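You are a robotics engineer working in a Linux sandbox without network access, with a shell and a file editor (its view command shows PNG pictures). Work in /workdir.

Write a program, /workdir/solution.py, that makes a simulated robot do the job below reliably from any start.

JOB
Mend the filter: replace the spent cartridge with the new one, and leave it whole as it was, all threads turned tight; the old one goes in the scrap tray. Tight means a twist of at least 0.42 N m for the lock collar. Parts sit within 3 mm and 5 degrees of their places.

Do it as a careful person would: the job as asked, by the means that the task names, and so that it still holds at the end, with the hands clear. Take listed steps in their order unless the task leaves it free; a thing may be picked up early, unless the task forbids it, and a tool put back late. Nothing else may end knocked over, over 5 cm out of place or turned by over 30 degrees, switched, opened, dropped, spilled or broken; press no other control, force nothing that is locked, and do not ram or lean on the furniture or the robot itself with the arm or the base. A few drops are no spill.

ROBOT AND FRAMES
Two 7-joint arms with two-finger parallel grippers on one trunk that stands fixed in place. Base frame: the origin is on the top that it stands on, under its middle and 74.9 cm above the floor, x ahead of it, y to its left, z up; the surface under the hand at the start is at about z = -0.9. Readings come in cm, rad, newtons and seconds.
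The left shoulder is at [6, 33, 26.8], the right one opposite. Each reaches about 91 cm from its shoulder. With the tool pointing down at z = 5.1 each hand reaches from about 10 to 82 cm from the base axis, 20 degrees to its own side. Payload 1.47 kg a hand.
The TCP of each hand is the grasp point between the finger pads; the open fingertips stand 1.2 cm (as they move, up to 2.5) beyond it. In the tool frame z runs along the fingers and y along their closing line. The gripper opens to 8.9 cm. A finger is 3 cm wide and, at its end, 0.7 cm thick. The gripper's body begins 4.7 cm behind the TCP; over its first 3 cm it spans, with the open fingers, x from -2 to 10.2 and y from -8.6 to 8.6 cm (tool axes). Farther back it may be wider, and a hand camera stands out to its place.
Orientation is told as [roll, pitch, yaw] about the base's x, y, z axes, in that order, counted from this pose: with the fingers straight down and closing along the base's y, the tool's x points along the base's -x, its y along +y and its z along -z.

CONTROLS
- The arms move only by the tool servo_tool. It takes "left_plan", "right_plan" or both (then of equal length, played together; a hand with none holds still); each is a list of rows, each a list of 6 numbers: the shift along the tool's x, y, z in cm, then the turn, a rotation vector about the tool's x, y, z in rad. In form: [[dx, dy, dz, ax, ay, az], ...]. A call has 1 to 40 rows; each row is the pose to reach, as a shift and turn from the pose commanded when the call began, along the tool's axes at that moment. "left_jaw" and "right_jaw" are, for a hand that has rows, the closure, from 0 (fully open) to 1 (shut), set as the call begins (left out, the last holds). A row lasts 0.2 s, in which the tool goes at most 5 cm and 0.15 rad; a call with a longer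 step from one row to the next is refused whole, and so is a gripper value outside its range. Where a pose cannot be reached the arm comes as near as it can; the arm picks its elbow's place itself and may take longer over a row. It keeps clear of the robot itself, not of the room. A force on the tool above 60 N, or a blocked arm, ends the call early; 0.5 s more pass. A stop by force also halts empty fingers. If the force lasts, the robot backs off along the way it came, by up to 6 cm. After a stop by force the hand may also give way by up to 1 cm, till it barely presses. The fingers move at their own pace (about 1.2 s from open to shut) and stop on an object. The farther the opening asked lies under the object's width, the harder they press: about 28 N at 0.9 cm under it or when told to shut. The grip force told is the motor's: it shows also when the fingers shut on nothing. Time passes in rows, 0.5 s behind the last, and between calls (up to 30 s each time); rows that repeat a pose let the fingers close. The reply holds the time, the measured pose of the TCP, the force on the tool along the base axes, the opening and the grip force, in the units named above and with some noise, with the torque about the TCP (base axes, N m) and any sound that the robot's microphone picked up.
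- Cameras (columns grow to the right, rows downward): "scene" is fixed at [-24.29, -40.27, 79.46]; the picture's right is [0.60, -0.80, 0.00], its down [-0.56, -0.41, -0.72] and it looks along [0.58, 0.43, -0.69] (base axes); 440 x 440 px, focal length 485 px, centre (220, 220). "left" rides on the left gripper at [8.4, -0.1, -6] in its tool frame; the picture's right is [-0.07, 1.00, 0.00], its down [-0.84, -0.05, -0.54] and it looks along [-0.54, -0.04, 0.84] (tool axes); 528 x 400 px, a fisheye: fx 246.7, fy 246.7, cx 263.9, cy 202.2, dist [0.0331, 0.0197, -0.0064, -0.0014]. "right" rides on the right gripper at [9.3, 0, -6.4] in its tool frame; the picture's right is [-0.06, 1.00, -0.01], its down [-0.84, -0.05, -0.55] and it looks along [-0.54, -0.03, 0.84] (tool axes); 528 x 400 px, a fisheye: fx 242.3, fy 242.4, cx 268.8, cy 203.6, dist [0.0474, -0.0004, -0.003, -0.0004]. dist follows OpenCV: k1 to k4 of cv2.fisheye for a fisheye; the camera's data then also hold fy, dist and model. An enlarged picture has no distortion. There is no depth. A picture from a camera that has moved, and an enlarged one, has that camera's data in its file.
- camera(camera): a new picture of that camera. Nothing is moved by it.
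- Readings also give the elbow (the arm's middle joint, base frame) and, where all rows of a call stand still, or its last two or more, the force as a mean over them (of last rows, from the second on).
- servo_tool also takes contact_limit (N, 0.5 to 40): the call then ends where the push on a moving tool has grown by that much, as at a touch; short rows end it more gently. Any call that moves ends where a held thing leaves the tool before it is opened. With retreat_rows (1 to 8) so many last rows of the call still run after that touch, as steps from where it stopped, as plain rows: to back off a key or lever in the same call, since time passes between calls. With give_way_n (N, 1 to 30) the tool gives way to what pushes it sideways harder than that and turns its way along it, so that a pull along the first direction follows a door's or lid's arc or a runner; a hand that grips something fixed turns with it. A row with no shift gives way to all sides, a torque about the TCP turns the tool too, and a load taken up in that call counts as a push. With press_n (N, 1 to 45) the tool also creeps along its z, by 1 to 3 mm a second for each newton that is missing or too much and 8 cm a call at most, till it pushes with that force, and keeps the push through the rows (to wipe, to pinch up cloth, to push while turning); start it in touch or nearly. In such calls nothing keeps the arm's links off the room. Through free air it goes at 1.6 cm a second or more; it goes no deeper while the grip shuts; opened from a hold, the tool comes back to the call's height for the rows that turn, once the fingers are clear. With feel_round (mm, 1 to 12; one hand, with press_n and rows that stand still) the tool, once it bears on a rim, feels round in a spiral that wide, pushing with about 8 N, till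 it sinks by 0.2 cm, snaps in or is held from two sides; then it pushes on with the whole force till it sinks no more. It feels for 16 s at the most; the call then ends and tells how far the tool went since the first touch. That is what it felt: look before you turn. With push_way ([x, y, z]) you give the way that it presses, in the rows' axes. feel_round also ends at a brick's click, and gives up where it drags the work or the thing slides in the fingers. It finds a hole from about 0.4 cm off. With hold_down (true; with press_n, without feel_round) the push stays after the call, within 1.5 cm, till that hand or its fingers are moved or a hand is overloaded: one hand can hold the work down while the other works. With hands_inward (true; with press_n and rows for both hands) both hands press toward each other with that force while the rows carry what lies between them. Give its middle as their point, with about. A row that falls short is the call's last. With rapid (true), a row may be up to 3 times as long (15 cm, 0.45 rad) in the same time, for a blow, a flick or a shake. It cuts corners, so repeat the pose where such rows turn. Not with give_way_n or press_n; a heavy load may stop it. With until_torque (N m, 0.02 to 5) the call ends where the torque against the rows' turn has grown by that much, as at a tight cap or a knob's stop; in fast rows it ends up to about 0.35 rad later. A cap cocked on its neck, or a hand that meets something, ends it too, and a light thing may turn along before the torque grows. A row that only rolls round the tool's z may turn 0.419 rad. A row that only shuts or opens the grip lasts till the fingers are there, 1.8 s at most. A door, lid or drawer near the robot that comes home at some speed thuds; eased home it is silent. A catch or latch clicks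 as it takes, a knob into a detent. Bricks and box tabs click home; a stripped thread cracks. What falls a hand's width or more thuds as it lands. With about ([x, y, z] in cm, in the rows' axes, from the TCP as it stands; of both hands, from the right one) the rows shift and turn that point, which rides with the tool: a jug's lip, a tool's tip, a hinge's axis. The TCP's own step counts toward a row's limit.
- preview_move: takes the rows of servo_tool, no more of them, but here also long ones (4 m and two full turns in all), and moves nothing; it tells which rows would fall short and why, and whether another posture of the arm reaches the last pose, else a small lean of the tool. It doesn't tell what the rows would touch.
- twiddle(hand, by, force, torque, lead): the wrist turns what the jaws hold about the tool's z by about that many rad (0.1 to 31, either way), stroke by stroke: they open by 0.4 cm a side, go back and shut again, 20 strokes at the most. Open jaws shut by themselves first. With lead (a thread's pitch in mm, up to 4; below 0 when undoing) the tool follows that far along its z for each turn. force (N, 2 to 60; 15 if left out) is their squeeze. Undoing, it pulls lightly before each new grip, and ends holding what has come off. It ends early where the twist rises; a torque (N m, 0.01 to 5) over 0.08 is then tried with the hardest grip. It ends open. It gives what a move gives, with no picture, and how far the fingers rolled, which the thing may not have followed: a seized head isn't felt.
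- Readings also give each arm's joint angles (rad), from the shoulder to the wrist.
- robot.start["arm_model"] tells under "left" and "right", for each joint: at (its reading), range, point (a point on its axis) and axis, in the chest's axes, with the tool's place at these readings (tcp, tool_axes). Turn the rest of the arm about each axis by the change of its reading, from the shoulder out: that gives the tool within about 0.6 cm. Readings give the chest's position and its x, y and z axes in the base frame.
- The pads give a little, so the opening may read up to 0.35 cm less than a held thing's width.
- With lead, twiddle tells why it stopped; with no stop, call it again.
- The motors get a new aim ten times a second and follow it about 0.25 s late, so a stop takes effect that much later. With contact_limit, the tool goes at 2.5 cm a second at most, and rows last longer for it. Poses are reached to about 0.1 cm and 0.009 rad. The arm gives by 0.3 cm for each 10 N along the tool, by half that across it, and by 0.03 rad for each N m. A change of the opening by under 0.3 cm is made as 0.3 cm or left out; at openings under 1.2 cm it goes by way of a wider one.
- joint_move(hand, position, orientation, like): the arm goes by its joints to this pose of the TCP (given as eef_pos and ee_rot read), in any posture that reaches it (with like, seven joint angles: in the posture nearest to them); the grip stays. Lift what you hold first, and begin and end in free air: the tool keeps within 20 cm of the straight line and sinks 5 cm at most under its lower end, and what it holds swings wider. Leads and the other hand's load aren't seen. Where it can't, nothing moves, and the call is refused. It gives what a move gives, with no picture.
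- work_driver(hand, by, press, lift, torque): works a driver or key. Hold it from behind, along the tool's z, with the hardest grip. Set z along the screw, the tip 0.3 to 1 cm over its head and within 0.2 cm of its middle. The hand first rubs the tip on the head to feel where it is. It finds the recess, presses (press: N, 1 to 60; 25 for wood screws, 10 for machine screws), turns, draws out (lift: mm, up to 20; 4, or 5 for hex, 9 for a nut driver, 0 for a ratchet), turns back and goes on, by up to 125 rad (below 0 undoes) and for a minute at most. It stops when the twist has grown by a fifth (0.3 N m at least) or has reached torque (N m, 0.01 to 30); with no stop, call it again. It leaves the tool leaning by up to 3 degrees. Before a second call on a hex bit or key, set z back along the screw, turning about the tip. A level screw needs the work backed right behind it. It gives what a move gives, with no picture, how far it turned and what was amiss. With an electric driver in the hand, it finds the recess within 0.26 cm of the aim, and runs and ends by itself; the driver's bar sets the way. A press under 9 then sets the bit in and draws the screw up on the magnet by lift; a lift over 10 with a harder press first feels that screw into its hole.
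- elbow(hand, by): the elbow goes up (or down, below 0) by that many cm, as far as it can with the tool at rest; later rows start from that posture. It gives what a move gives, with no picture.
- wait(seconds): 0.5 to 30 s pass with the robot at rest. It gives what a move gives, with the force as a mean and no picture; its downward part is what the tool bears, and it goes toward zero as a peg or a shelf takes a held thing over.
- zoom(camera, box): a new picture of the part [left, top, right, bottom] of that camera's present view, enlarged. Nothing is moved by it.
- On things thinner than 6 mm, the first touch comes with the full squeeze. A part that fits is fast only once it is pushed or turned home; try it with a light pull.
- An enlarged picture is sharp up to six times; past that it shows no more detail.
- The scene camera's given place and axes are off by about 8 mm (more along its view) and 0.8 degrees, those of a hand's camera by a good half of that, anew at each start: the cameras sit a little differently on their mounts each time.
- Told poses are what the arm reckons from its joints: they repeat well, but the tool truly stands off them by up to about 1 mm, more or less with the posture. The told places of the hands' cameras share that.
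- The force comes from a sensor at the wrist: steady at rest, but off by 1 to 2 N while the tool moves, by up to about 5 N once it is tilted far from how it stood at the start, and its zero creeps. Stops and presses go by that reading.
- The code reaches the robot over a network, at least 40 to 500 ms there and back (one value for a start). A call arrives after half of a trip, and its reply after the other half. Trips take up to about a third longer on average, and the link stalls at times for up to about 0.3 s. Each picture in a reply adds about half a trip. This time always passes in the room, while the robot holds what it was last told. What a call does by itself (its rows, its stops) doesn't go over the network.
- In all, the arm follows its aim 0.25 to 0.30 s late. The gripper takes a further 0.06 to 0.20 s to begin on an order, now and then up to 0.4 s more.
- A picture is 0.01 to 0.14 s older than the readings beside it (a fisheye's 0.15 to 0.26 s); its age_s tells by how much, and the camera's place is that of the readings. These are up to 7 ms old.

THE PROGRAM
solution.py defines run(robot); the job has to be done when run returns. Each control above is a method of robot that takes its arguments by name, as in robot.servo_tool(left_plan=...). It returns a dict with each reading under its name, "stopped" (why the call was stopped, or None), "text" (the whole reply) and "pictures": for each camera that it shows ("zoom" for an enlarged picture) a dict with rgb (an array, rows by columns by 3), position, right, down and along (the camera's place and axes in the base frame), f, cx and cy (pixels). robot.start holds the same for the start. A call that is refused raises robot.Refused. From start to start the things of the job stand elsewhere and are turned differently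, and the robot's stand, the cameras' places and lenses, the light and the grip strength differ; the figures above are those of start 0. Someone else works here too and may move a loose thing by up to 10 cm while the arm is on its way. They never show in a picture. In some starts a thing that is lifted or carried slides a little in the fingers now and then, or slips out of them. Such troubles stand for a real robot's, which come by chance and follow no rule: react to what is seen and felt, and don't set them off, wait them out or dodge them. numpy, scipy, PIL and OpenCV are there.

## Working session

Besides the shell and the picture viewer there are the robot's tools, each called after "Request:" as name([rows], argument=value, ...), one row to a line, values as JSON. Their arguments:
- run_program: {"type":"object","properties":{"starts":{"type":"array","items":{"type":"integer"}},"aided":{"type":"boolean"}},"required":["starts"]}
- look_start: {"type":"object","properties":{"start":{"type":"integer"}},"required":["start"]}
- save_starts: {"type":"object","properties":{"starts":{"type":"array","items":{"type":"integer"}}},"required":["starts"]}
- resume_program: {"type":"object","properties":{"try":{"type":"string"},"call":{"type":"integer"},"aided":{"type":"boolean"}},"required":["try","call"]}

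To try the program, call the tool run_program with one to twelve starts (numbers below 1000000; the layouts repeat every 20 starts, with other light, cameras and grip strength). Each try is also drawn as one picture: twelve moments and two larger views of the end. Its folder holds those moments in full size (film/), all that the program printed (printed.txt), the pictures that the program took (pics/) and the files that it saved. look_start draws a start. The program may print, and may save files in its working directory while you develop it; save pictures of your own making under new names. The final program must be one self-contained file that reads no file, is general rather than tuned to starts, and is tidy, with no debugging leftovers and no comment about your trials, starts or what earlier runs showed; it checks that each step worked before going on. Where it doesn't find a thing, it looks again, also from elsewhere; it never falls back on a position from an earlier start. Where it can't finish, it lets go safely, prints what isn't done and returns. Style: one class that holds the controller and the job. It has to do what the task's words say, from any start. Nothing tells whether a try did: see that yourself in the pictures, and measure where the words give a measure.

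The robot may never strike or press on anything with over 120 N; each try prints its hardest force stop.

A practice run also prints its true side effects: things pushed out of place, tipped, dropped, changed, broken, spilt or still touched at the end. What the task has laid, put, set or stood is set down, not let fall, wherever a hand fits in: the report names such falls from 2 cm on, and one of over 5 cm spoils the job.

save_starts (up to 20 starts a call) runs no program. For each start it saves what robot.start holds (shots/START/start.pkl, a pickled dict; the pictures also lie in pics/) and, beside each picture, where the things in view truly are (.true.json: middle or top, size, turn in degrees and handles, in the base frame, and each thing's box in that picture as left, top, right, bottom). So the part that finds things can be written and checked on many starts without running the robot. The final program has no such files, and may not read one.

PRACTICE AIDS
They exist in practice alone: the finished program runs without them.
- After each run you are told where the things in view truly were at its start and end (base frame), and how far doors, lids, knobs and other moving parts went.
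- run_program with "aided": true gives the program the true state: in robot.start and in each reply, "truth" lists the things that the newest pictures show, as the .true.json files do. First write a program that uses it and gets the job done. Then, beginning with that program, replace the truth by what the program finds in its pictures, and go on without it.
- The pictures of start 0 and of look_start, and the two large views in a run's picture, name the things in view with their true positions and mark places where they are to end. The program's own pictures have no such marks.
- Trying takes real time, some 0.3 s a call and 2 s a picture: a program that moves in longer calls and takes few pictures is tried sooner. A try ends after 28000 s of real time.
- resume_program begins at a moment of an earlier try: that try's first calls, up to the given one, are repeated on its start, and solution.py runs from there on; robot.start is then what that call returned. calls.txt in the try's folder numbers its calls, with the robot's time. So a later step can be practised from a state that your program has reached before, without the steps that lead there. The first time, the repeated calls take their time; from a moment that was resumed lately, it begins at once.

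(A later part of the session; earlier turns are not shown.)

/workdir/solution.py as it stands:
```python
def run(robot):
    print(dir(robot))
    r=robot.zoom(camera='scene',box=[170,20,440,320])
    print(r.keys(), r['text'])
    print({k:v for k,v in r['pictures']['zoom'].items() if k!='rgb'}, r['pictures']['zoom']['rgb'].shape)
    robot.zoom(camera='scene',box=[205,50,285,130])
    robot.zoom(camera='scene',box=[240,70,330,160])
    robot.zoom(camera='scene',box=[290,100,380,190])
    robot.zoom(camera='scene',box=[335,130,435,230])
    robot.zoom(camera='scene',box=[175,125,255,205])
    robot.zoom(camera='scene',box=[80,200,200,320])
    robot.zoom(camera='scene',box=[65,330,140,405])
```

```bash
cd /workdir; ls -R runs/002_start6 | head -60; cat runs/002_start6/calls.txt; cat > mont.py <<'E'
import sys
from PIL import Image, ImageDraw
out=sys.argv[1]; n=int(sys.argv[2]); fs=sys.argv[3:]
ims=[Image.open(f).convert('RGB') for f in fs]
w=max(i.width for i in ims);h=max(i.height for i in ims)
W=Image.new('RGB',(w*n,h*((len(ims)+n-1)//n)))
for k,i in enumerate(ims):
    ImageDraw.Draw(i).text((2,2),'/'.join(fs[k].split('/')[-3:]),fill=(255,255,0))
    W.paste(i,(w*(k%n),h*(k//n)))
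W.save(out)
E
python3 mont.py pics/m.png 4 runs/002_start6/pics/*zoom*.png
```

```text
runs/002_start6:
calls.txt
film
film.png
pics
printed.txt
solution.py

runs/002_start6/film:
00_0s.png
01_0s.png
02_0s.png
03_0s.png
04_0s.png
05_0s.png
06_1s.png
07_1s.png
08_1s.png
09_1s.png
10_1s.png
11_1s.png

runs/002_start6/pics:
000_left.json
000_left.png
000_right.json
000_right.png
000_scene.json
000_scene.png
001_zoom.json
001_zoom.png
002_zoom.json
002_zoom.png
003_zoom.json
003_zoom.png
004_zoom.json
004_zoom.png
005_zoom.json
005_zoom.png
006_zoom.json
006_zoom.png
007_zoom.json
007_zoom.png
008_zoom.json
008_zoom.png
1 0.1 s zoom
2 0.2 s zoom
3 0.3 s zoom
4 0.4 s zoom
5 0.6 s zoom
6 0.7 s zoom
7 0.8 s zoom
8 1.0 s zoom
```

View /workdir/pics/m.png

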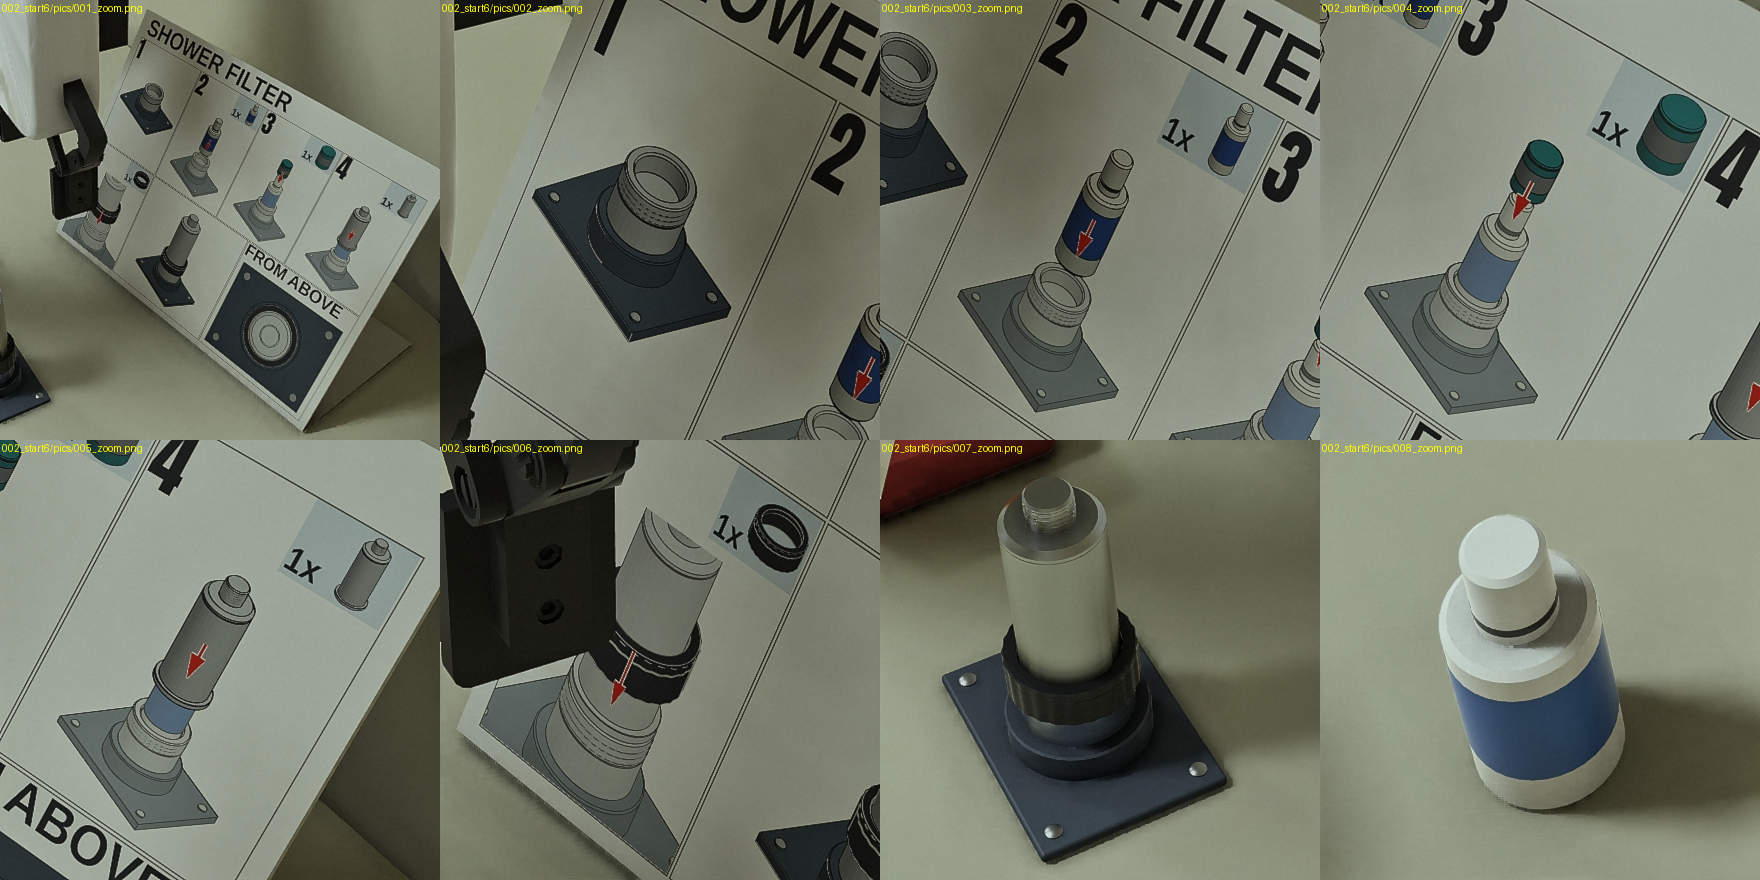

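```bash
cd /workdir; mkdir -p dev; cat > dev/base.py <<'E'
import numpy as np, cv2, pickle, os
from scipy.spatial.transform import Rotation as Rot
np.set_printoptions(precision=3, suppress=True, linewidth=200)
DOWN = np.diag([-1.0, 1.0, -1.0])
def rz(a): return Rot.from_rotvec([0,0,a]).as_matrix()
def ry(a): return Rot.from_rotvec([0,a,0]).as_matrix()
def att(az, lean=0.0):
    """camera side of the hand faces azimuth az; the wrist leans that way by lean"""
    return rz(az-np.pi) @ ry(-lean) @ DOWN
class B:
    def __init__(s, robot):
        s.r=robot; s.st=dict(robot.start); s.T={}; s.upd(robot.start); s.log=[]
    def upd(s, r):
        s.st.update(r)
        for t in r.get('truth',[]) or []:
            s.T[t['name']]=t
        return r
    def pose(s,h):
        return np.array(s.st[h+'_eef_pos'],float), Rot.from_euler('xyz',s.st[h+'_ee_rot']).as_matrix()@DOWN
    def rows(s,h,poses,step=4.0,turn=0.13):
        p0,R0=s.pose(h); out=[]; p,R=p0,R0
        for q,Q in poses:
            q=np.array(q,float)
            w=Rot.from_matrix(R.T@Q).as_rotvec()
            n=max(1,int(np.ceil(max(np.linalg.norm(q-p)/step,np.linalg.norm(w)/turn))))
            for i in range(1,n+1):
                pi=p+(q-p)*i/n; Ri=R@Rot.from_rotvec(w*i/n).as_matrix()
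                out.append([*(R0.T@(pi-p0)),*Rot.from_matrix(R0.T@Ri).as_rotvec()])
            p,R=q,Q
        return [[float(v) for v in r] for r in out]
    def go(s,h,p=None,R=None,jaw=None,step=4.0,turn=0.13,**kw):
        p0,R0=s.pose(h)
        p=p0 if p is None else p; R=R0 if R is None else R
        for _ in range(5):
            rows=s.rows(h,[(p,R)],step,turn)
            a={h+'_plan':rows[:40]}
            if jaw is not None: a[h+'_jaw']=jaw
            r=s.upd(s.r.servo_tool(**a,**kw))
            if r['stopped']: print('STOP',r['stopped'])
            if len(rows)<=40 or r['stopped']: break
        return r
    def raw(s,h,rows,jaw=None,**kw):
        a={h+'_plan':[[float(v) for v in r] for r in rows]}
        if jaw is not None: a[h+'_jaw']=float(jaw)
        r=s.upd(s.r.servo_tool(**a,**kw))
        if r['stopped']: print('STOP',r['stopped'])
        return r
    def jaw(s,h,j,n=1,**kw):
        return s.raw(h,[[0]*6]*n,j,**kw)
    def show(s,h,tag=''):
        st=s.st
        extra=[l for l in st['text'].split('\n') if not l.startswith(('left_','right_','chest','t:'))]
        print(tag,'n',s.r._n,'t',st['t'],st[h+'_eef_pos'],st[h+'_ee_rot'],'F',st[h+'_force'],'T',st[h+'_ft_torque'],'gap',st[h+'_finger_gap'],st[h+'_gripper_force'],extra)
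    def truth(s,*names):
        for n,t in s.T.items():
            if not names or any(k in n for k in names): print('   ',n,{k:v for k,v in t.items() if k not in('name','box')})
E
cat > dev/e1.py <<'E'
def run(robot):
    b=B(robot); print(os.getcwd(), os.listdir('.'))
    c=robot.start['pictures']['scene']
    P=np.array([28,28,24.0])
    d=P-c['position']; d/=np.linalg.norm(d)
    def shot():
        v=b.pose('left')[0]-b.pose('left')[1][:,2]*6-c['position']
        u=c['cx']+c['f']*(v@c['right'])/(v@c['along']); w=c['cy']+c['f']*(v@c['down'])/(v@c['along'])
        print(u,w)
        r=robot.zoom(camera='scene',box=[max(0,u-120),max(0,w-120),u+120,w+120])
        b.log.append((b.pose('left'),r['pictures']['zoom'],b.st['left_finger_gap']))
    P=c['position']+c['along']*50; d=c['along']; print(P)
    z=c['down']
    R=np.stack([d,np.cross(z,d),z],1)
    r=b.go('left',[P[0],P[1],32],att(-np.pi/2)); print(r['text'], r.keys(), r['pictures'].keys())
    b.go('left',P,R); b.show('left'); shot()
    for j in (0.33,0.6,1.0):
        b.jaw('left',j); b.show('left'); shot()
    R=np.stack([np.cross(d,z),d,z],1)
    b.go('left',P,R,jaw=0.33); b.show('left'); shot(); print(b.st['left_joint angles'])
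    b.jaw('left',0); b.show('left'); shot()
    pickle.dump(b.log,open('log.pkl','wb'))
E
cat dev/base.py dev/e1.py > solution.py
```

```text
(no output)
```

Request:
run_program(starts=[13], aided=true)

```text
start 13: the program ran to its end; ended at 16 s after 13 calls; force stops 0; side effects: none; picture: runs/003_start13/film.png
truly, at the start (base frame, cm): new cartridge middle [30.1, -14.1, 3.8], turned -160.0 degrees; filter bowl middle [31.4, 1.4, 9.5], turned -95.0 degrees; lock collar middle [31.4, 1.4, 4.5], turned -95.0 degrees; scrap top [31.6, 24.2, 0.0], turned -84.0 degrees; scrap tray middle [31.6, 24.2, 1.0], turned -84.0 degrees; leaflet middle [66.9, 7.2, 12.2], turned -88.0 degrees
truly, at the end (base frame, cm): new cartridge middle [30.1, -14.1, 3.8], turned -160.0 degrees; filter bowl middle [31.4, 1.4, 9.5], turned -95.0 degrees; lock collar middle [31.4, 1.4, 4.5], turned -95.0 degrees; scrap top [31.6, 24.2, 0.0], turned -84.0 degrees; scrap tray middle [31.6, 24.2, 1.0], turned -84.0 degrees

left_ee_rot: [0.002, 0.0, 1.578]
left_force: [0.1, 0.0, 0.1]
left_ft_torque: [0.0, 0.01, 0.0]
left_finger_gap: 8.87
left_gripper_force: 0.1
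left_joint angles: [0.267, -1.0, -0.127, 2.512, -0.108, 1.628, -1.374]
left_elbow: [-14.9, 39.4, 47.01]
right_eef_pos: [37.17, -12.27, 38.28]
right_ee_rot: [0.0, 0.002, 0.0]
right_force: [0.1, 0.1, -0.1]
right_ft_torque: [-0.02, 0.01, 0.0]
right_finger_gap: 8.87
right_gripper_force: 0.1
right_joint angles: [0.995, -0.356, -0.321, 1.932, -0.11, 1.55, -2.447]
right_elbow: [4.39, -38.49, 56.0]
left joints allow a turn about the tool's z of: [3.665, -6.283]
chest position: [-0.01, -0.01, 26.82]
chest axes: [[1.0, 0.0, 0.0], [0.0, 1.0, 0.0], [0.0, 0.0, 1.0]] dict_keys(['stopped', 'text', 't', 'left_eef_pos', 'left_ee_rot', 'left_force', 'left_ft_torque', 'left_finger_gap', 'left_gripper_force', 'left_joint angles', 'left_elbow', 'right_eef_pos', 'right_ee_rot', 'right_force', 'right_ft_torque', 'right_finger_gap', 'right_gripper_force', 'right_joint angles', 'right_elbow', "left joints allow a turn about the tool's z of", 'chest position', 'chest axes', 'truth', 'pictures']) dict_keys([])
 n 3 t 5.2 [25.83, 32.42, 36.26] [-0.01, -0.71, 1.855] F [0.1, -0.4, -0.2] T [0.01, 0.04, 0.01] gap 8.87 0.0 ["left joints allow a turn about the tool's z of: [3.491, -3.316]"]
220.49321518393214 158.62977845485392
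 n 5 t 7.1 [25.82, 32.42, 36.23] [-0.009, -0.708, 1.854] F [-0.1, -0.2, 0.1] T [-0.03, 0.01, 0.0] gap 6.01 0.1 ["left joints allow a turn about the tool's z of: [3.491, -3.316]"]
220.56885534249741 158.88445014570993
 n 7 t 8.8 [25.82, 32.42, 36.23] [-0.009, -0.708, 1.854] F [0.1, -0.3, -0.1] T [-0.01, 0.03, 0.01] gap 3.6 0.1 ["left joints allow a turn about the tool's z of: [3.491, -3.316]"]
220.56885534249741 158.88445014570993
 n 9 t 10.6 [25.82, 32.42, 36.22] [-0.008, -0.71, 1.853] F [0.0, -0.3, 0.0] T [-0.01, 0.03, 0.01] gap 0.0 22.6 ["left joints allow a turn about the tool's z of: [3.491, -3.316]"]
220.5476774753852 158.98331909960504
 n 11 t 14.3 [25.84, 32.46, 36.15] [-0.712, -0.004, -2.853] F [-0.3, -0.7, -0.1] T [0.03, -0.02, -0.04] gap 6.01 0.0 ["left joints allow a turn about the tool's z of: [5.236, -1.745]"]
219.32089628152693 159.77273499892326
[-0.333, -0.826, 0.625, 2.304, -0.223, 1.826, 0.318]
 n 13 t 16.1 [25.83, 32.46, 36.15] [-0.712, -0.005, -2.853] F [0.1, -0.3, 0.0] T [-0.02, 0.04, 0.01] gap 8.87 0.0 ["left joints allow a turn about the tool's z of: [5.236, -1.745]"]
219.37185669647468 159.7888883285752
```

```bash
cd /workdir; head -5 runs/003_start13/printed.txt; ls runs/003_start13; python3 -c "
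import pickle,numpy as np,cv2
L=pickle.load(open('runs/003_start13/log.pkl','rb'))
ims=[]
for k,((p,R),c,g) in enumerate(L):
    im=cv2.resize(c['rgb'],None,fx=1.5,fy=1.5,interpolation=cv2.INTER_CUBIC).copy()
    im=(255*(im/255.)**0.6).astype(np.uint8)
    def pr(q):
        v=p+R@np.array(q,float)-c['position']
        return (int(1.5*(c['cx']+c['f']*(v@c['right'])/(v@c['along']))),int(1.5*(c['cy']+c['f']*(v@c['down'])/(v@c['along']))))
    for a in range(-10,11):
        for z in range(-16,4):
            q=[0,a,z] if k<4 else [a,0,z]
            cv2.circle(im,pr(q),2 if (a%5==0 and z%5==0) else 1,(255,0,0) if (a==0 or z==0) else (0,160,255),-1)
    ims.append(im)
cv2.imwrite('pics/m.png',np.vstack([np.hstack(ims[:3]),np.hstack(ims[3:])])[...,::-1])
"
```

```text
/workdir/runs/003_start13 ['.link', 'solution.py', 'printed.txt', 'pics']
[25.815 32.435 36.17 ]
t: 3.3
left_eef_pos: [25.81, 32.39, 31.9]
left_ee_rot: [0.002, 0.0, 1.578]
calls.txt
film
film.png
log.pkl
pics
printed.txt
solution.py
```

View /workdir/pics/m.png

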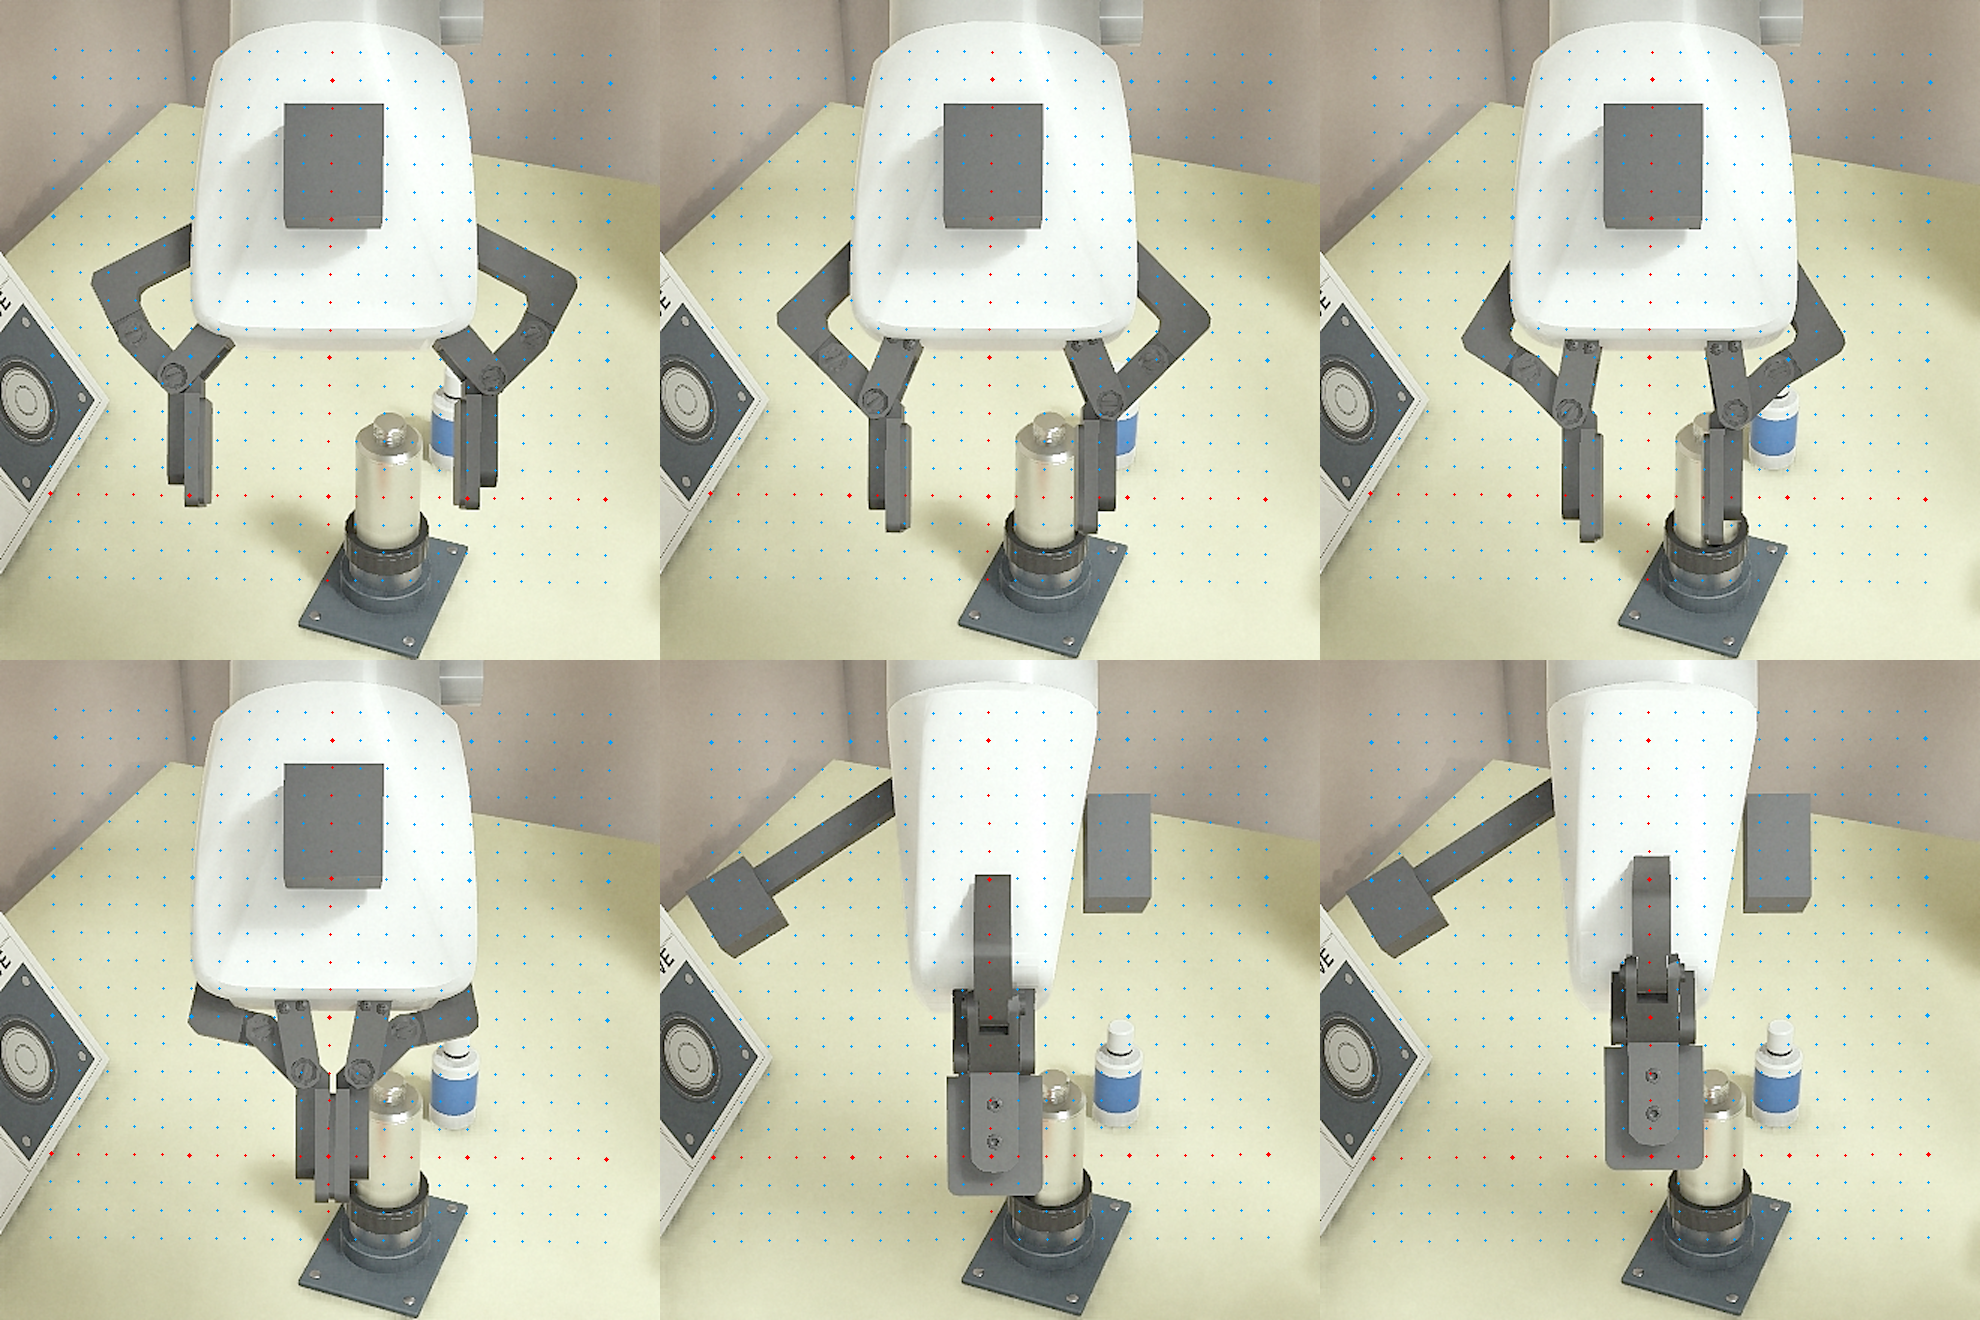

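```bash
cd /workdir; cat > dev/e2.py <<'E'
D=np.radians
G=np.array([-0.4,0,1.3])
def cpose(c,az,lean=D(50),back=0):
    R=att(az,lean); return np.array(c)-R@G-back*R[:,2],R
def arc(b,h,c,a0,a1,dz=0,jaw=None,step=0.1,pre=0,**kw):
    n=int(np.ceil(abs(a1-a0)/step))
    P=[cpose(np.array(c)+[0,0,dz*i/n],a0+(a1-a0)*i/n) for i in range(n+1)]
    p0,R0=P[0]
    rows=[[0]*6]*pre+[[*(R0.T@(p-p0)),*Rot.from_matrix(R0.T@R).as_rotvec()] for p,R in P[1:]]
    return b.raw(h,rows,jaw,**kw)
def run(robot):
    b=B(robot); h='right'
    c=np.array(b.T['lock collar']['centre']); b.truth()
    b.go(h,[c[0],c[1]-20,32],att(D(170)));
    for a in (90,0,-60): b.go(h,None,att(D(a))); b.show(h); print(b.st[h+'_joint angles'])
    b.go(h,*cpose(c,D(-70),back=15)); b.show(h); print(b.st[h+'_joint angles'])
    b.go(h,*cpose(c,D(-70),back=5)); b.show(h); print(b.st[h+'_joint angles'])
    b.upd(robot.camera(camera=h))
    b.go(h,*cpose(c,D(-70)),contact_limit=8); b.show(h); print(b.st[h+'_joint angles'])
    b.upd(robot.camera(camera=h))
    for a1 in (-170,30):
        P=[cpose(c,a) for a in np.linspace(D(-70),D(a1),21)[1:]]
        r=robot.preview_move(right_plan=b.rows(h,P)); print(r)
    a=-70
    for a1 in (-85,-100,-110,-90,-70,-50,-30,-100):
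        arc(b,h,c,D(a),D(a1)); a=a1; b.show(h,a); print(b.st[h+'_joint angles'], b.pose(h)[0]+b.pose(h)[1]@G-c)
    b.jaw(h,1.0,3); b.show(h)
    for a1 in (-95,-90,-85,-80,-70,-60,-50,-40):
        arc(b,h,c,D(a),D(a1),step=0.04); a=a1; b.show(h,a); b.truth('collar')
    b.upd(robot.camera(camera=h)); b.truth('collar','bowl')
E
cat dev/base.py dev/e2.py > solution.py
```

```text
(no output)
```

Request:
run_program(starts=[5], aided=true)

```text
start 5: the program ran to its end; ended at 46 s after 29 calls; force stops 0; side effects: sf collar is still touched; sf collar was turned back after it was tightened; picture: runs/004_start5/film.png
truly, at the start (base frame, cm): new cartridge middle [43.8, -22.7, 4.2], turned 73.0 degrees; filter bowl middle [28.1, 0.6, 10.1], turned -76.0 degrees; lock collar middle [28.1, 0.6, 4.9], turned -76.0 degrees; scrap top [31.9, 15.5, 0.1], turned -79.0 degrees; leaflet middle [58.3, 6.5, 14.1], turned -63.0 degrees; scrap tray middle [31.9, 15.5, 1.2], turned -79.0 degrees
truly, at the end (base frame, cm): new cartridge middle [43.8, -22.7, 4.2], turned 73.0 degrees; filter bowl middle [28.1, 0.6, 10.1], turned -76.0 degrees; lock collar middle [28.1, 0.6, 4.9], turned -16.0 degrees; scrap top [31.9, 15.5, 0.1], turned -79.0 degrees; scrap tray middle [31.9, 15.5, 1.2], turned -79.0 degrees; leaflet middle [58.3, 6.5, 14.1], turned -63.0 degrees
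"]
    lock collar {'centre': [28.1, 0.6, 4.9], 'size': [6.0, 6.0, 2.0], 'yaw': -71.0, 'tilt': 0, 'foot_top_z': [3.9, 5.9]}
-90 n 23 t 35.7 [28.06, -0.72, 5.49] [0.003, -0.869, 1.569] F [-3.0, -1.0, 2.0] T [0.01, 0.01, 0.09] gap 6.0 27.3 ["right joints allow a turn about the tool's z of: [2.618, -3.491]"]
    lock collar {'centre': [28.1, 0.6, 4.9], 'size': [6.0, 6.0, 2.0], 'yaw': -66.0, 'tilt': 0, 'foot_top_z': [3.9, 5.9]}
-85 n 24 t 37.0 [28.18, -0.69, 5.48] [0.004, -0.869, 1.656] F [-2.6, -1.4, 1.8] T [0.03, 0.04, 0.07] gap 6.0 27.6 ["right joints allow a turn about the tool's z of: [2.618, -3.491]"]
    lock collar {'centre': [28.1, 0.6, 4.9], 'size': [6.0, 6.0, 2.0], 'yaw': -61.0, 'tilt': 0, 'foot_top_z': [3.9, 5.9]}
-80 n 25 t 38.4 [28.25, -0.69, 5.47] [0.003, -0.869, 1.742] F [-2.8, -1.3, 2.3] T [0.03, 0.02, 0.1] gap 6.0 27.3 ["right joints allow a turn about the tool's z of: [2.443, -3.491]"]
    lock collar {'centre': [28.1, 0.6, 4.9], 'size': [6.0, 6.0, 2.0], 'yaw': -56.0, 'tilt': 0, 'foot_top_z': [3.9, 5.9]}
-70 n 26 t 40.1 [28.47, -0.64, 5.5] [0.003, -0.869, 1.916] F [-3.2, -1.2, 2.4] T [0.01, -0.05, 0.04] gap 6.0 27.3 ["right joints allow a turn about the tool's z of: [2.443, -3.491]"]
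    lock collar {'centre': [28.1, 0.6, 4.9], 'size': [6.0, 6.0, 2.0], 'yaw': -46.0, 'tilt': 0, 'foot_top_z': [3.9, 5.9]}
-60 n 27 t 41.9 [28.64, -0.53, 5.5] [0.004, -0.87, 2.087] F [-3.0, -0.9, 2.7] T [0.02, -0.04, 0.04] gap 6.0 27.3 ["right joints allow a turn about the tool's z of: [2.443, -3.665]"]
    lock collar {'centre': [28.1, 0.6, 4.9], 'size': [6.0, 6.0, 2.0], 'yaw': -37.0, 'tilt': 0, 'foot_top_z': [3.9, 5.9]}
-50 n 28 t 43.6 [28.81, -0.42, 5.51] [0.003, -0.871, 2.265] F [-3.4, -1.5, 5.6] T [-0.02, -0.06, 0.04] gap 6.0 27.7 ["right joints allow a turn about the tool's z of: [2.443, -5.061]"]
    lock collar {'centre': [28.1, 0.6, 4.9], 'size': [6.0, 6.0, 2.0], 'yaw': -26.0, 'tilt': 0, 'foot_top_z': [3.9, 5.9]}
-40 n 29 t 45.3 [28.95, -0.24, 5.51] [0.004, -0.871, 2.444] F [-4.4, -2.8, 7.4] T [-0.03, -0.31, -0.01] gap 6.0 27.4 ["right joints allow a turn about the tool's z of: [2.443, -5.061]"]
    lock collar {'centre': [28.1, 0.6, 4.9], 'size': [6.0, 6.0, 2.0], 'yaw': -16.0, 'tilt': 0, 'foot_top_z': [3.9, 5.9]}
    filter bowl {'centre': [28.1, 0.6, 10.1], 'size': [5.2, 5.2, 10.2], 'yaw': -76.0, 'tilt': 0, 'foot_top_z': [5.0, 15.2]}
    lock collar {'centre': [28.1, 0.6, 4.9], 'size': [6.0, 6.0, 2.0], 'yaw': -16.0, 'tilt': 0, 'foot_top_z': [3.9, 5.9]}
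```

```bash
cd /workdir; head -32 runs/004_start5/printed.txt | tail -26 | sed 's/right joints allow a turn about the tool.s z of//' | cut -c1-600; ls runs/004_start5/pics; python3 mont.py pics/m.png 3 $(ls runs/004_start5/pics/*right.png | tail -3)
```

```text
 n 3 t 4.4 [28.1, -19.41, 32.02] [0.0, -0.004, -1.576] F [-0.1, 0.1, 0.0] T [0.0, -0.01, 0.0] gap 8.88 0.0 [": [4.887, -3.665]"]
[0.639, -0.761, -0.056, 2.409, -0.042, 1.496, -0.963]
 n 4 t 7.7 [28.1, -19.42, 32.01] [-0.007, 0.0, 3.14] F [-0.2, -0.1, 0.1] T [0.03, -0.02, 0.0] gap 8.88 0.0 [": [3.316, -5.236]"]
[0.194, -0.792, 0.232, 2.409, 0.171, 1.511, 0.349]
 n 5 t 10.2 [28.13, -19.42, 32.0] [0.0, 0.0, 2.102] F [0.1, -0.1, 0.0] T [0.01, 0.02, 0.0] gap 8.88 0.0 [": [2.269, -6.283]"]
[-0.108, -0.86, 0.415, 2.395, 0.312, 1.564, 1.211]
 n 6 t 12.4 [32.35, -11.46, 15.0] [0.005, -0.869, 1.913] F [0.3, -0.7, 0.5] T [0.04, 0.04, 0.04] gap 8.88 0.0 [": [2.269, -3.84]"]
[-0.049, -0.202, 0.241, 2.644, 1.018, 1.173, 0.75]
 n 7 t 13.7 [29.85, -4.11, 8.64] [-0.002, -0.876, 1.923] F [0.4, -0.5, 0.8] T [0.0, 0.03, 0.05] gap 8.88 0.0 [": [2.443, -3.665]"]
[0.099, 0.01, 0.393, 2.653, 1.312, 0.901, 0.618]
 n 9 t 16.6 [28.53, -0.59, 5.43] [-0.004, -0.874, 1.923] F [0.4, -0.6, 0.7] T [0.02, 0.04, 0.05] gap 8.88 0.1 [": [2.443, -3.491]"]
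[0.173, 0.161, 0.456, 2.609, 1.47, 0.77, 0.52]
{'stopped': None, 'text': "right hand would fall short: row 20 (row 20: the arm would meet the robot's body; short by 0.2 cm and 0.122 rad; another posture of the arm reaches the last pose)", 'right hand would fall short': "row 20 (row 20: the arm would meet the robot's body; short by 0.2 cm and 0.122 rad; another posture of the arm reaches the last pose)", 'truth': [{'name': 'new cartridge', 'centre': [43.8, -22.7, 4.2], 'size': [3.7, 3.7, 8.8], 'yaw': 73.0, 'tilt': 0, 'foot_top_z': [-0.2, 8.6]}, {'name': 'filter bowl', 'centre': [28.1, 0.6, 10.1], 'size': [5.2, 5.2, 10.2], 'yaw': -76.0, 'til
{'stopped': None, 'text': 'every row is in reach', 'every row is in reach': '', 'truth': [{'name': 'new cartridge', 'centre': [43.8, -22.7, 4.2], 'size': [3.7, 3.7, 8.8], 'yaw': 73.0, 'tilt': 0, 'foot_top_z': [-0.2, 8.6]}, {'name': 'filter bowl', 'centre': [28.1, 0.6, 10.1], 'size': [5.2, 5.2, 10.2], 'yaw': -76.0, 'tilt': 0, 'foot_top_z': [5.0, 15.2]}, {'name': 'lock collar', 'centre': [28.1, 0.6, 4.9], 'size': [6.0, 6.0, 2.0], 'yaw': -76.0, 'tilt': 0, 'foot_top_z': [3.9, 5.9]}, {'name': 'scrap', 'top': [31.9, 15.5, 0.1], 'size': [13.0, 11.0], 'yaw': -79.0}, {'name': 'scrap tray', 'centre': [3
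-85 n 13 t 18.5 [28.21, -0.66, 5.45] [0.002, -0.869, 1.656] F [0.0, -0.1, 0.6] T [-0.02, 0.03, 0.03] gap 8.88 0.1 [": [2.618, -3.491]"]
[0.215, 0.075, 0.504, 2.705, 1.862, 0.667, 0.459] [ 0.001 -0.014  0.016]
-100 n 14 t 19.9 [27.85, -0.7, 5.45] [0.0, -0.866, 1.395] F [0.2, -0.6, 0.3] T [0.05, 0.04, 0.08] gap 8.88 0.0 [": [2.618, -3.316]"]
[0.279, 0.016, 0.56, 2.759, 2.321, 0.571, 0.346] [-0.031 -0.07   0.012]
-110 n 15 t 21.1 [27.68, -0.59, 5.45] [0.0, -0.867, 1.218] F [0.3, -0.4, 0.1] T [0.03, 0.04, 0.09] gap 8.88 0.1 [": [2.793, -3.142]"]
[0.319, 0.0, 0.595, 2.766, 2.663, 0.518, 0.223] [ 0.012 -0.017  0.014]
-90 n 16 t 22.7 [28.11, -0.74, 5.45] [0.007, -0.871, 1.562] F [0.1, -0.4, 0.6] T [-0.01, 0.03, 0.04] gap 8.88 0.1 [": [2.618, -3.491]"]
[0.237, 0.052, 0.517, 2.73, 2.007, 0.641, 0.429] [ 0.012 -0.088  0.019]
-70 n 17 t 24.2 [28.57, -0.66, 5.46] [0.005, -0.869, 1.913] F [0.2, -0.5, 0.7] T [0.02, 0.02, 0.03] gap 8.88 0.0 [": [2.443, -3.491]"]
[0.18, 0.155, 0.449, 2.609, 1.464, 0.768, 0.534] [ 0.044 -0.084  0.026]
-50 n 18 t 25.8 [28.92, -0.42, 5.44] [-0.002, -0.869, 2.267] F [0.0, -0.5, 0.8] T [0.01, -0.02, -0.01] gap 8.88 0.3 [": [2.443, -5.061]"]
[0.178, 0.284, 0.4, 2.431, 1.037, 0.915, 0.59] [ 0.02  -0.058  0.006]
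000_left.json
000_left.png
000_right.json
000_right.png
000_scene.json
000_scene.png
009_right.json
009_right.png
011_right.json
011_right.png
036_right.json
036_right.png
```

View /workdir/runs/004_start5/film.png

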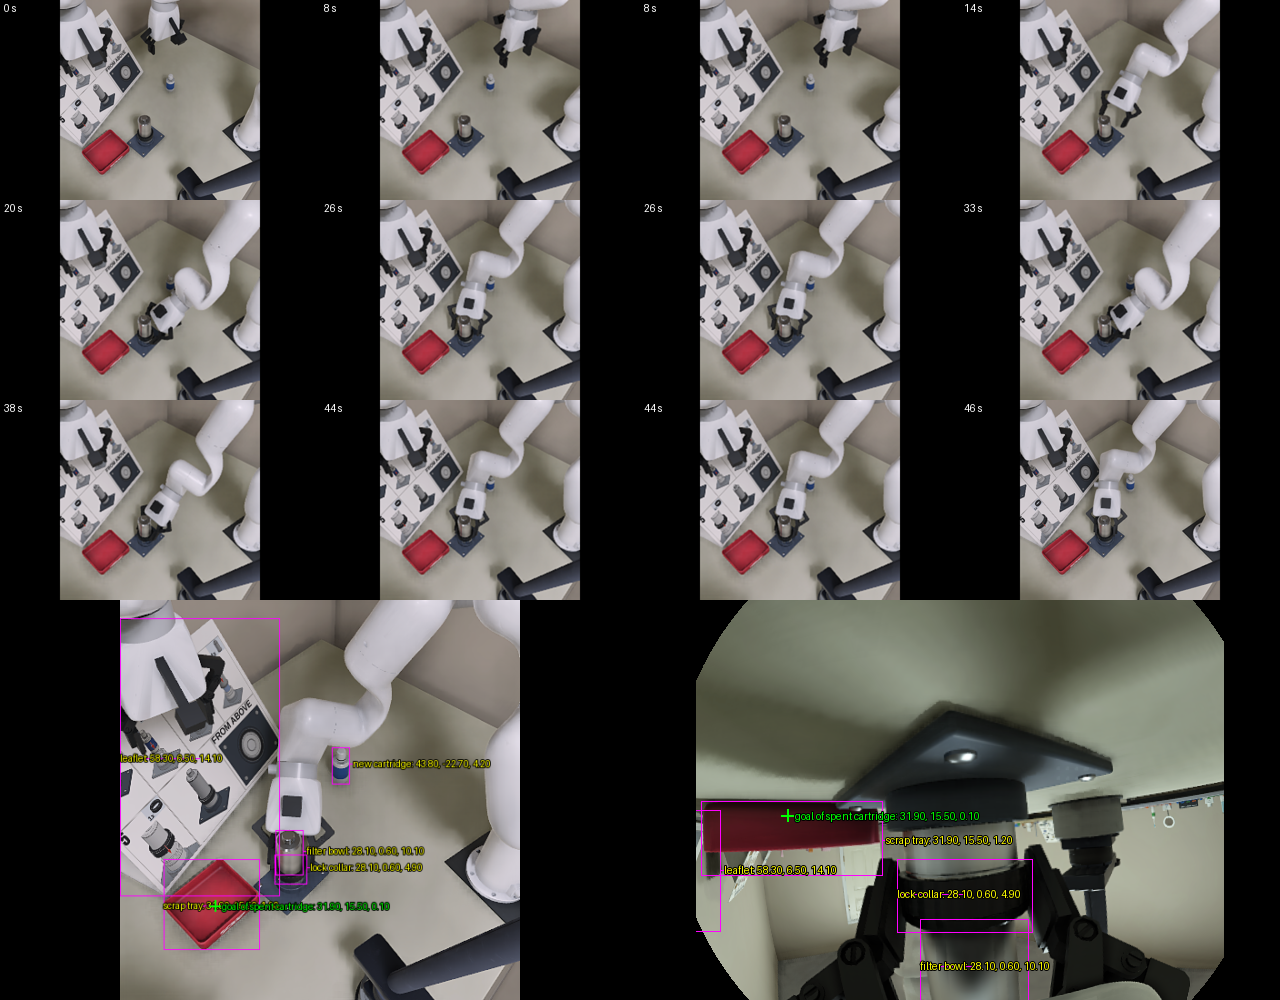

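View /workdir/pics/m.png

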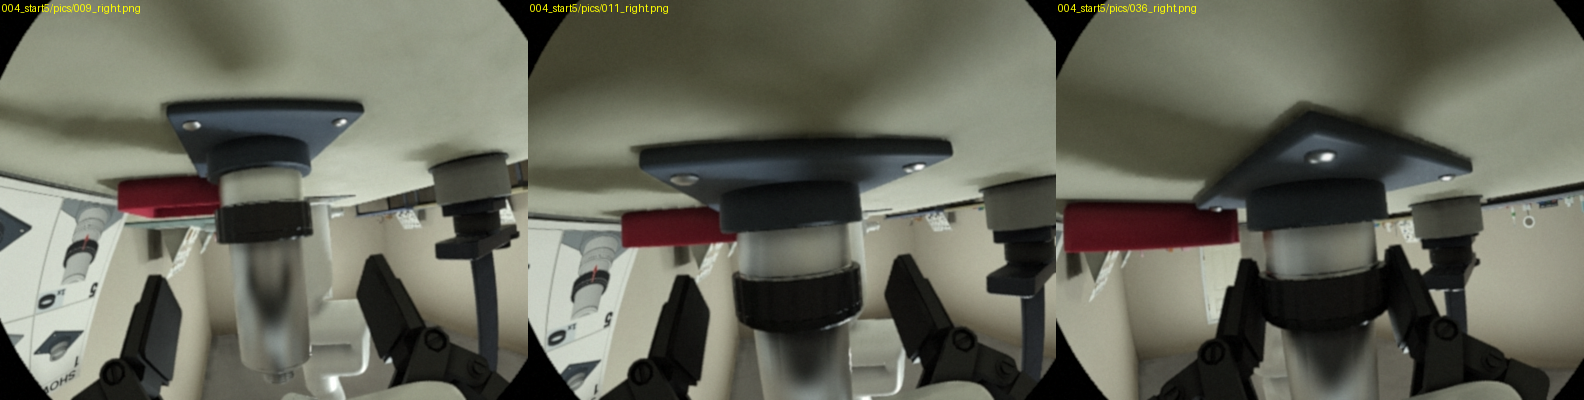

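```bash
cd /workdir; sed -i 's/not l.startswith((.left_.,.right_.,.chest.,.t:.))/not l.startswith(("left_","right_","chest","t:","left joints","right joints"))/' dev/base.py; sed -n '1,/return b.raw/p' dev/e2.py >> dev/base.py; cat > dev/e3.py <<'E'
def run(robot):
    b=B(robot); h='right'
    c=np.array([28.1,0.6,4.9])
    for k in range(12):
        b.jaw(h,0.15)
        arc(b,h,c,D(-40),D(-110),step=0.14)
        b.go(h,*cpose(c,D(-110)))
        b.jaw(h,1.0,1); b.show(h,'grip')
        arc(b,h,c,D(-110),D(-40),dz=0.05); b.show(h,'turn')
        b.upd(robot.camera(camera=h)); b.truth('collar')
        c[2]=b.T['lock collar']['centre'][2]
        R=b.pose(h)[1]
        b.raw(h,[[*(R.T@[0,0,0.25]),0,0,0]]*3); b.show(h,'pull')
        b.raw(h,[[*(R.T@[0,0,-0.25]),0,0,0]]*1)
E
cat dev/base.py dev/e3.py > solution.py
```

```text
(no output)
```

Request:
resume_program(try="004_start5", call=29, aided=true)

```text
start 5: the program ran to its end; ended at 204 s after 96 calls; force stops 0; side effects: sf collar is still touched; sf collar was turned back after it was tightened; picture: runs/005_start5/film.png
truly, at the start (base frame, cm): new cartridge middle [43.8, -22.7, 4.2], turned 73.0 degrees; filter bowl middle [28.1, 0.6, 10.1], turned -76.0 degrees; lock collar middle [28.1, 0.6, 4.9], turned -76.0 degrees; scrap top [31.9, 15.5, 0.1], turned -79.0 degrees; leaflet middle [58.3, 6.5, 14.1], turned -63.0 degrees; scrap tray middle [31.9, 15.5, 1.2], turned -79.0 degrees
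truly, at the end (base frame, cm): new cartridge middle [43.8, -22.7, 4.2], turned 73.0 degrees; filter bowl middle [28.1, 0.6, 10.1], turned -76.0 degrees; lock collar middle [28.1, 0.6, 5.6], turned 104.0 degrees; scrap top [31.9, 15.5, 0.1], turned -79.0 degrees; scrap tray middle [31.9, 15.5, 1.2], turned -79.0 degrees; leaflet middle [58.3, 6.5, 14.1], turned -63.0 degrees
4, -0.21, 5.92] [0.002, -0.873, 2.447] F [-2.4, -1.1, -5.6] T [0.09, -0.04, 0.06] gap 5.96 26.8 []
grip n 61 t 145.7 [27.7, -0.49, 5.85] [0.005, -0.874, 1.222] F [0.0, -0.3, 0.4] T [0.05, 0.06, 0.09] gap 5.96 27.5 []
turn n 62 t 149.0 [28.85, -0.16, 5.93] [0.009, -0.878, 2.444] F [-4.9, -3.7, 7.5] T [0.05, -0.16, 0.0] gap 5.96 27.0 []
    lock collar {'centre': [28.1, 0.6, 5.4], 'size': [6.0, 6.0, 2.0], 'yaw': -177.0, 'tilt': 0, 'foot_top_z': [4.4, 6.4]}
pull n 64 t 150.6 [28.85, -0.16, 5.94] [0.009, -0.878, 2.442] F [-2.6, -1.3, -3.1] T [0.1, -0.14, 0.04] gap 5.96 27.4 []
grip n 69 t 158.6 [27.7, -0.53, 5.9] [-0.005, -0.878, 1.227] F [0.2, -0.4, 0.5] T [0.05, 0.05, 0.11] gap 5.96 27.5 []
turn n 70 t 161.9 [28.86, -0.19, 5.94] [-0.002, -0.875, 2.447] F [-3.2, 2.7, 4.8] T [0.2, 0.05, 0.02] gap 5.96 26.9 []
    lock collar {'centre': [28.1, 0.6, 5.4], 'size': [6.0, 6.0, 2.0], 'yaw': -107.0, 'tilt': 0, 'foot_top_z': [4.4, 6.4]}
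pull n 72 t 163.5 [28.86, -0.18, 5.95] [-0.002, -0.875, 2.45] F [-1.1, 2.9, -2.7] T [0.11, -0.05, -0.05] gap 5.96 27.3 []
grip n 77 t 171.6 [27.72, -0.5, 6.03] [0.01, -0.873, 1.216] F [-2.0, 1.1, 0.7] T [0.02, 0.06, 0.1] gap 5.96 27.0 []
turn n 78 t 174.9 [28.85, -0.13, 6.11] [0.012, -0.874, 2.443] F [-5.2, 1.6, 6.2] T [0.08, -0.05, 0.02] gap 5.96 27.2 []
    lock collar {'centre': [28.1, 0.6, 5.5], 'size': [6.0, 6.0, 2.0], 'yaw': -37.0, 'tilt': 0, 'foot_top_z': [4.5, 6.5]}
pull n 80 t 176.5 [28.85, -0.14, 6.11] [0.011, -0.874, 2.442] F [-2.9, 2.8, -3.2] T [0.14, -0.15, 0.0] gap 5.96 26.8 []
grip n 85 t 184.8 [27.7, -0.51, 6.04] [-0.003, -0.871, 1.225] F [2.0, 1.9, 0.3] T [-0.04, 0.05, 0.08] gap 5.96 26.9 []
turn n 86 t 188.1 [28.9, -0.18, 6.12] [-0.002, -0.873, 2.457] F [-3.4, 2.1, 7.3] T [0.1, -0.16, -0.05] gap 5.96 27.3 []
    lock collar {'centre': [28.1, 0.6, 5.6], 'size': [6.0, 6.0, 2.0], 'yaw': 33.0, 'tilt': 0, 'foot_top_z': [4.5, 6.6]}
pull n 88 t 189.8 [28.9, -0.18, 6.12] [-0.002, -0.873, 2.457] F [-1.1, 4.0, -2.4] T [0.15, -0.13, -0.02] gap 5.96 26.9 []
grip n 93 t 198.4 [27.7, -0.52, 6.21] [0.011, -0.873, 1.211] F [0.3, -0.6, 0.7] T [0.02, 0.08, 0.11] gap 5.92 27.0 []
turn n 94 t 201.8 [28.89, -0.18, 6.26] [0.016, -0.876, 2.436] F [-2.7, 3.5, 3.6] T [-0.11, 0.1, -0.07] gap 5.92 27.9 []
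    lock collar {'centre': [28.1, 0.6, 5.6], 'size': [6.0, 6.0, 2.0], 'yaw': 104.0, 'tilt': 0, 'foot_top_z': [4.6, 6.6]}
pull n 96 t 203.4 [28.89, -0.18, 6.26] [0.016, -0.874, 2.437] F [-2.8, 2.4, -1.0] T [-0.12, 0.04, -0.01] gap 5.92 27.4 []
```

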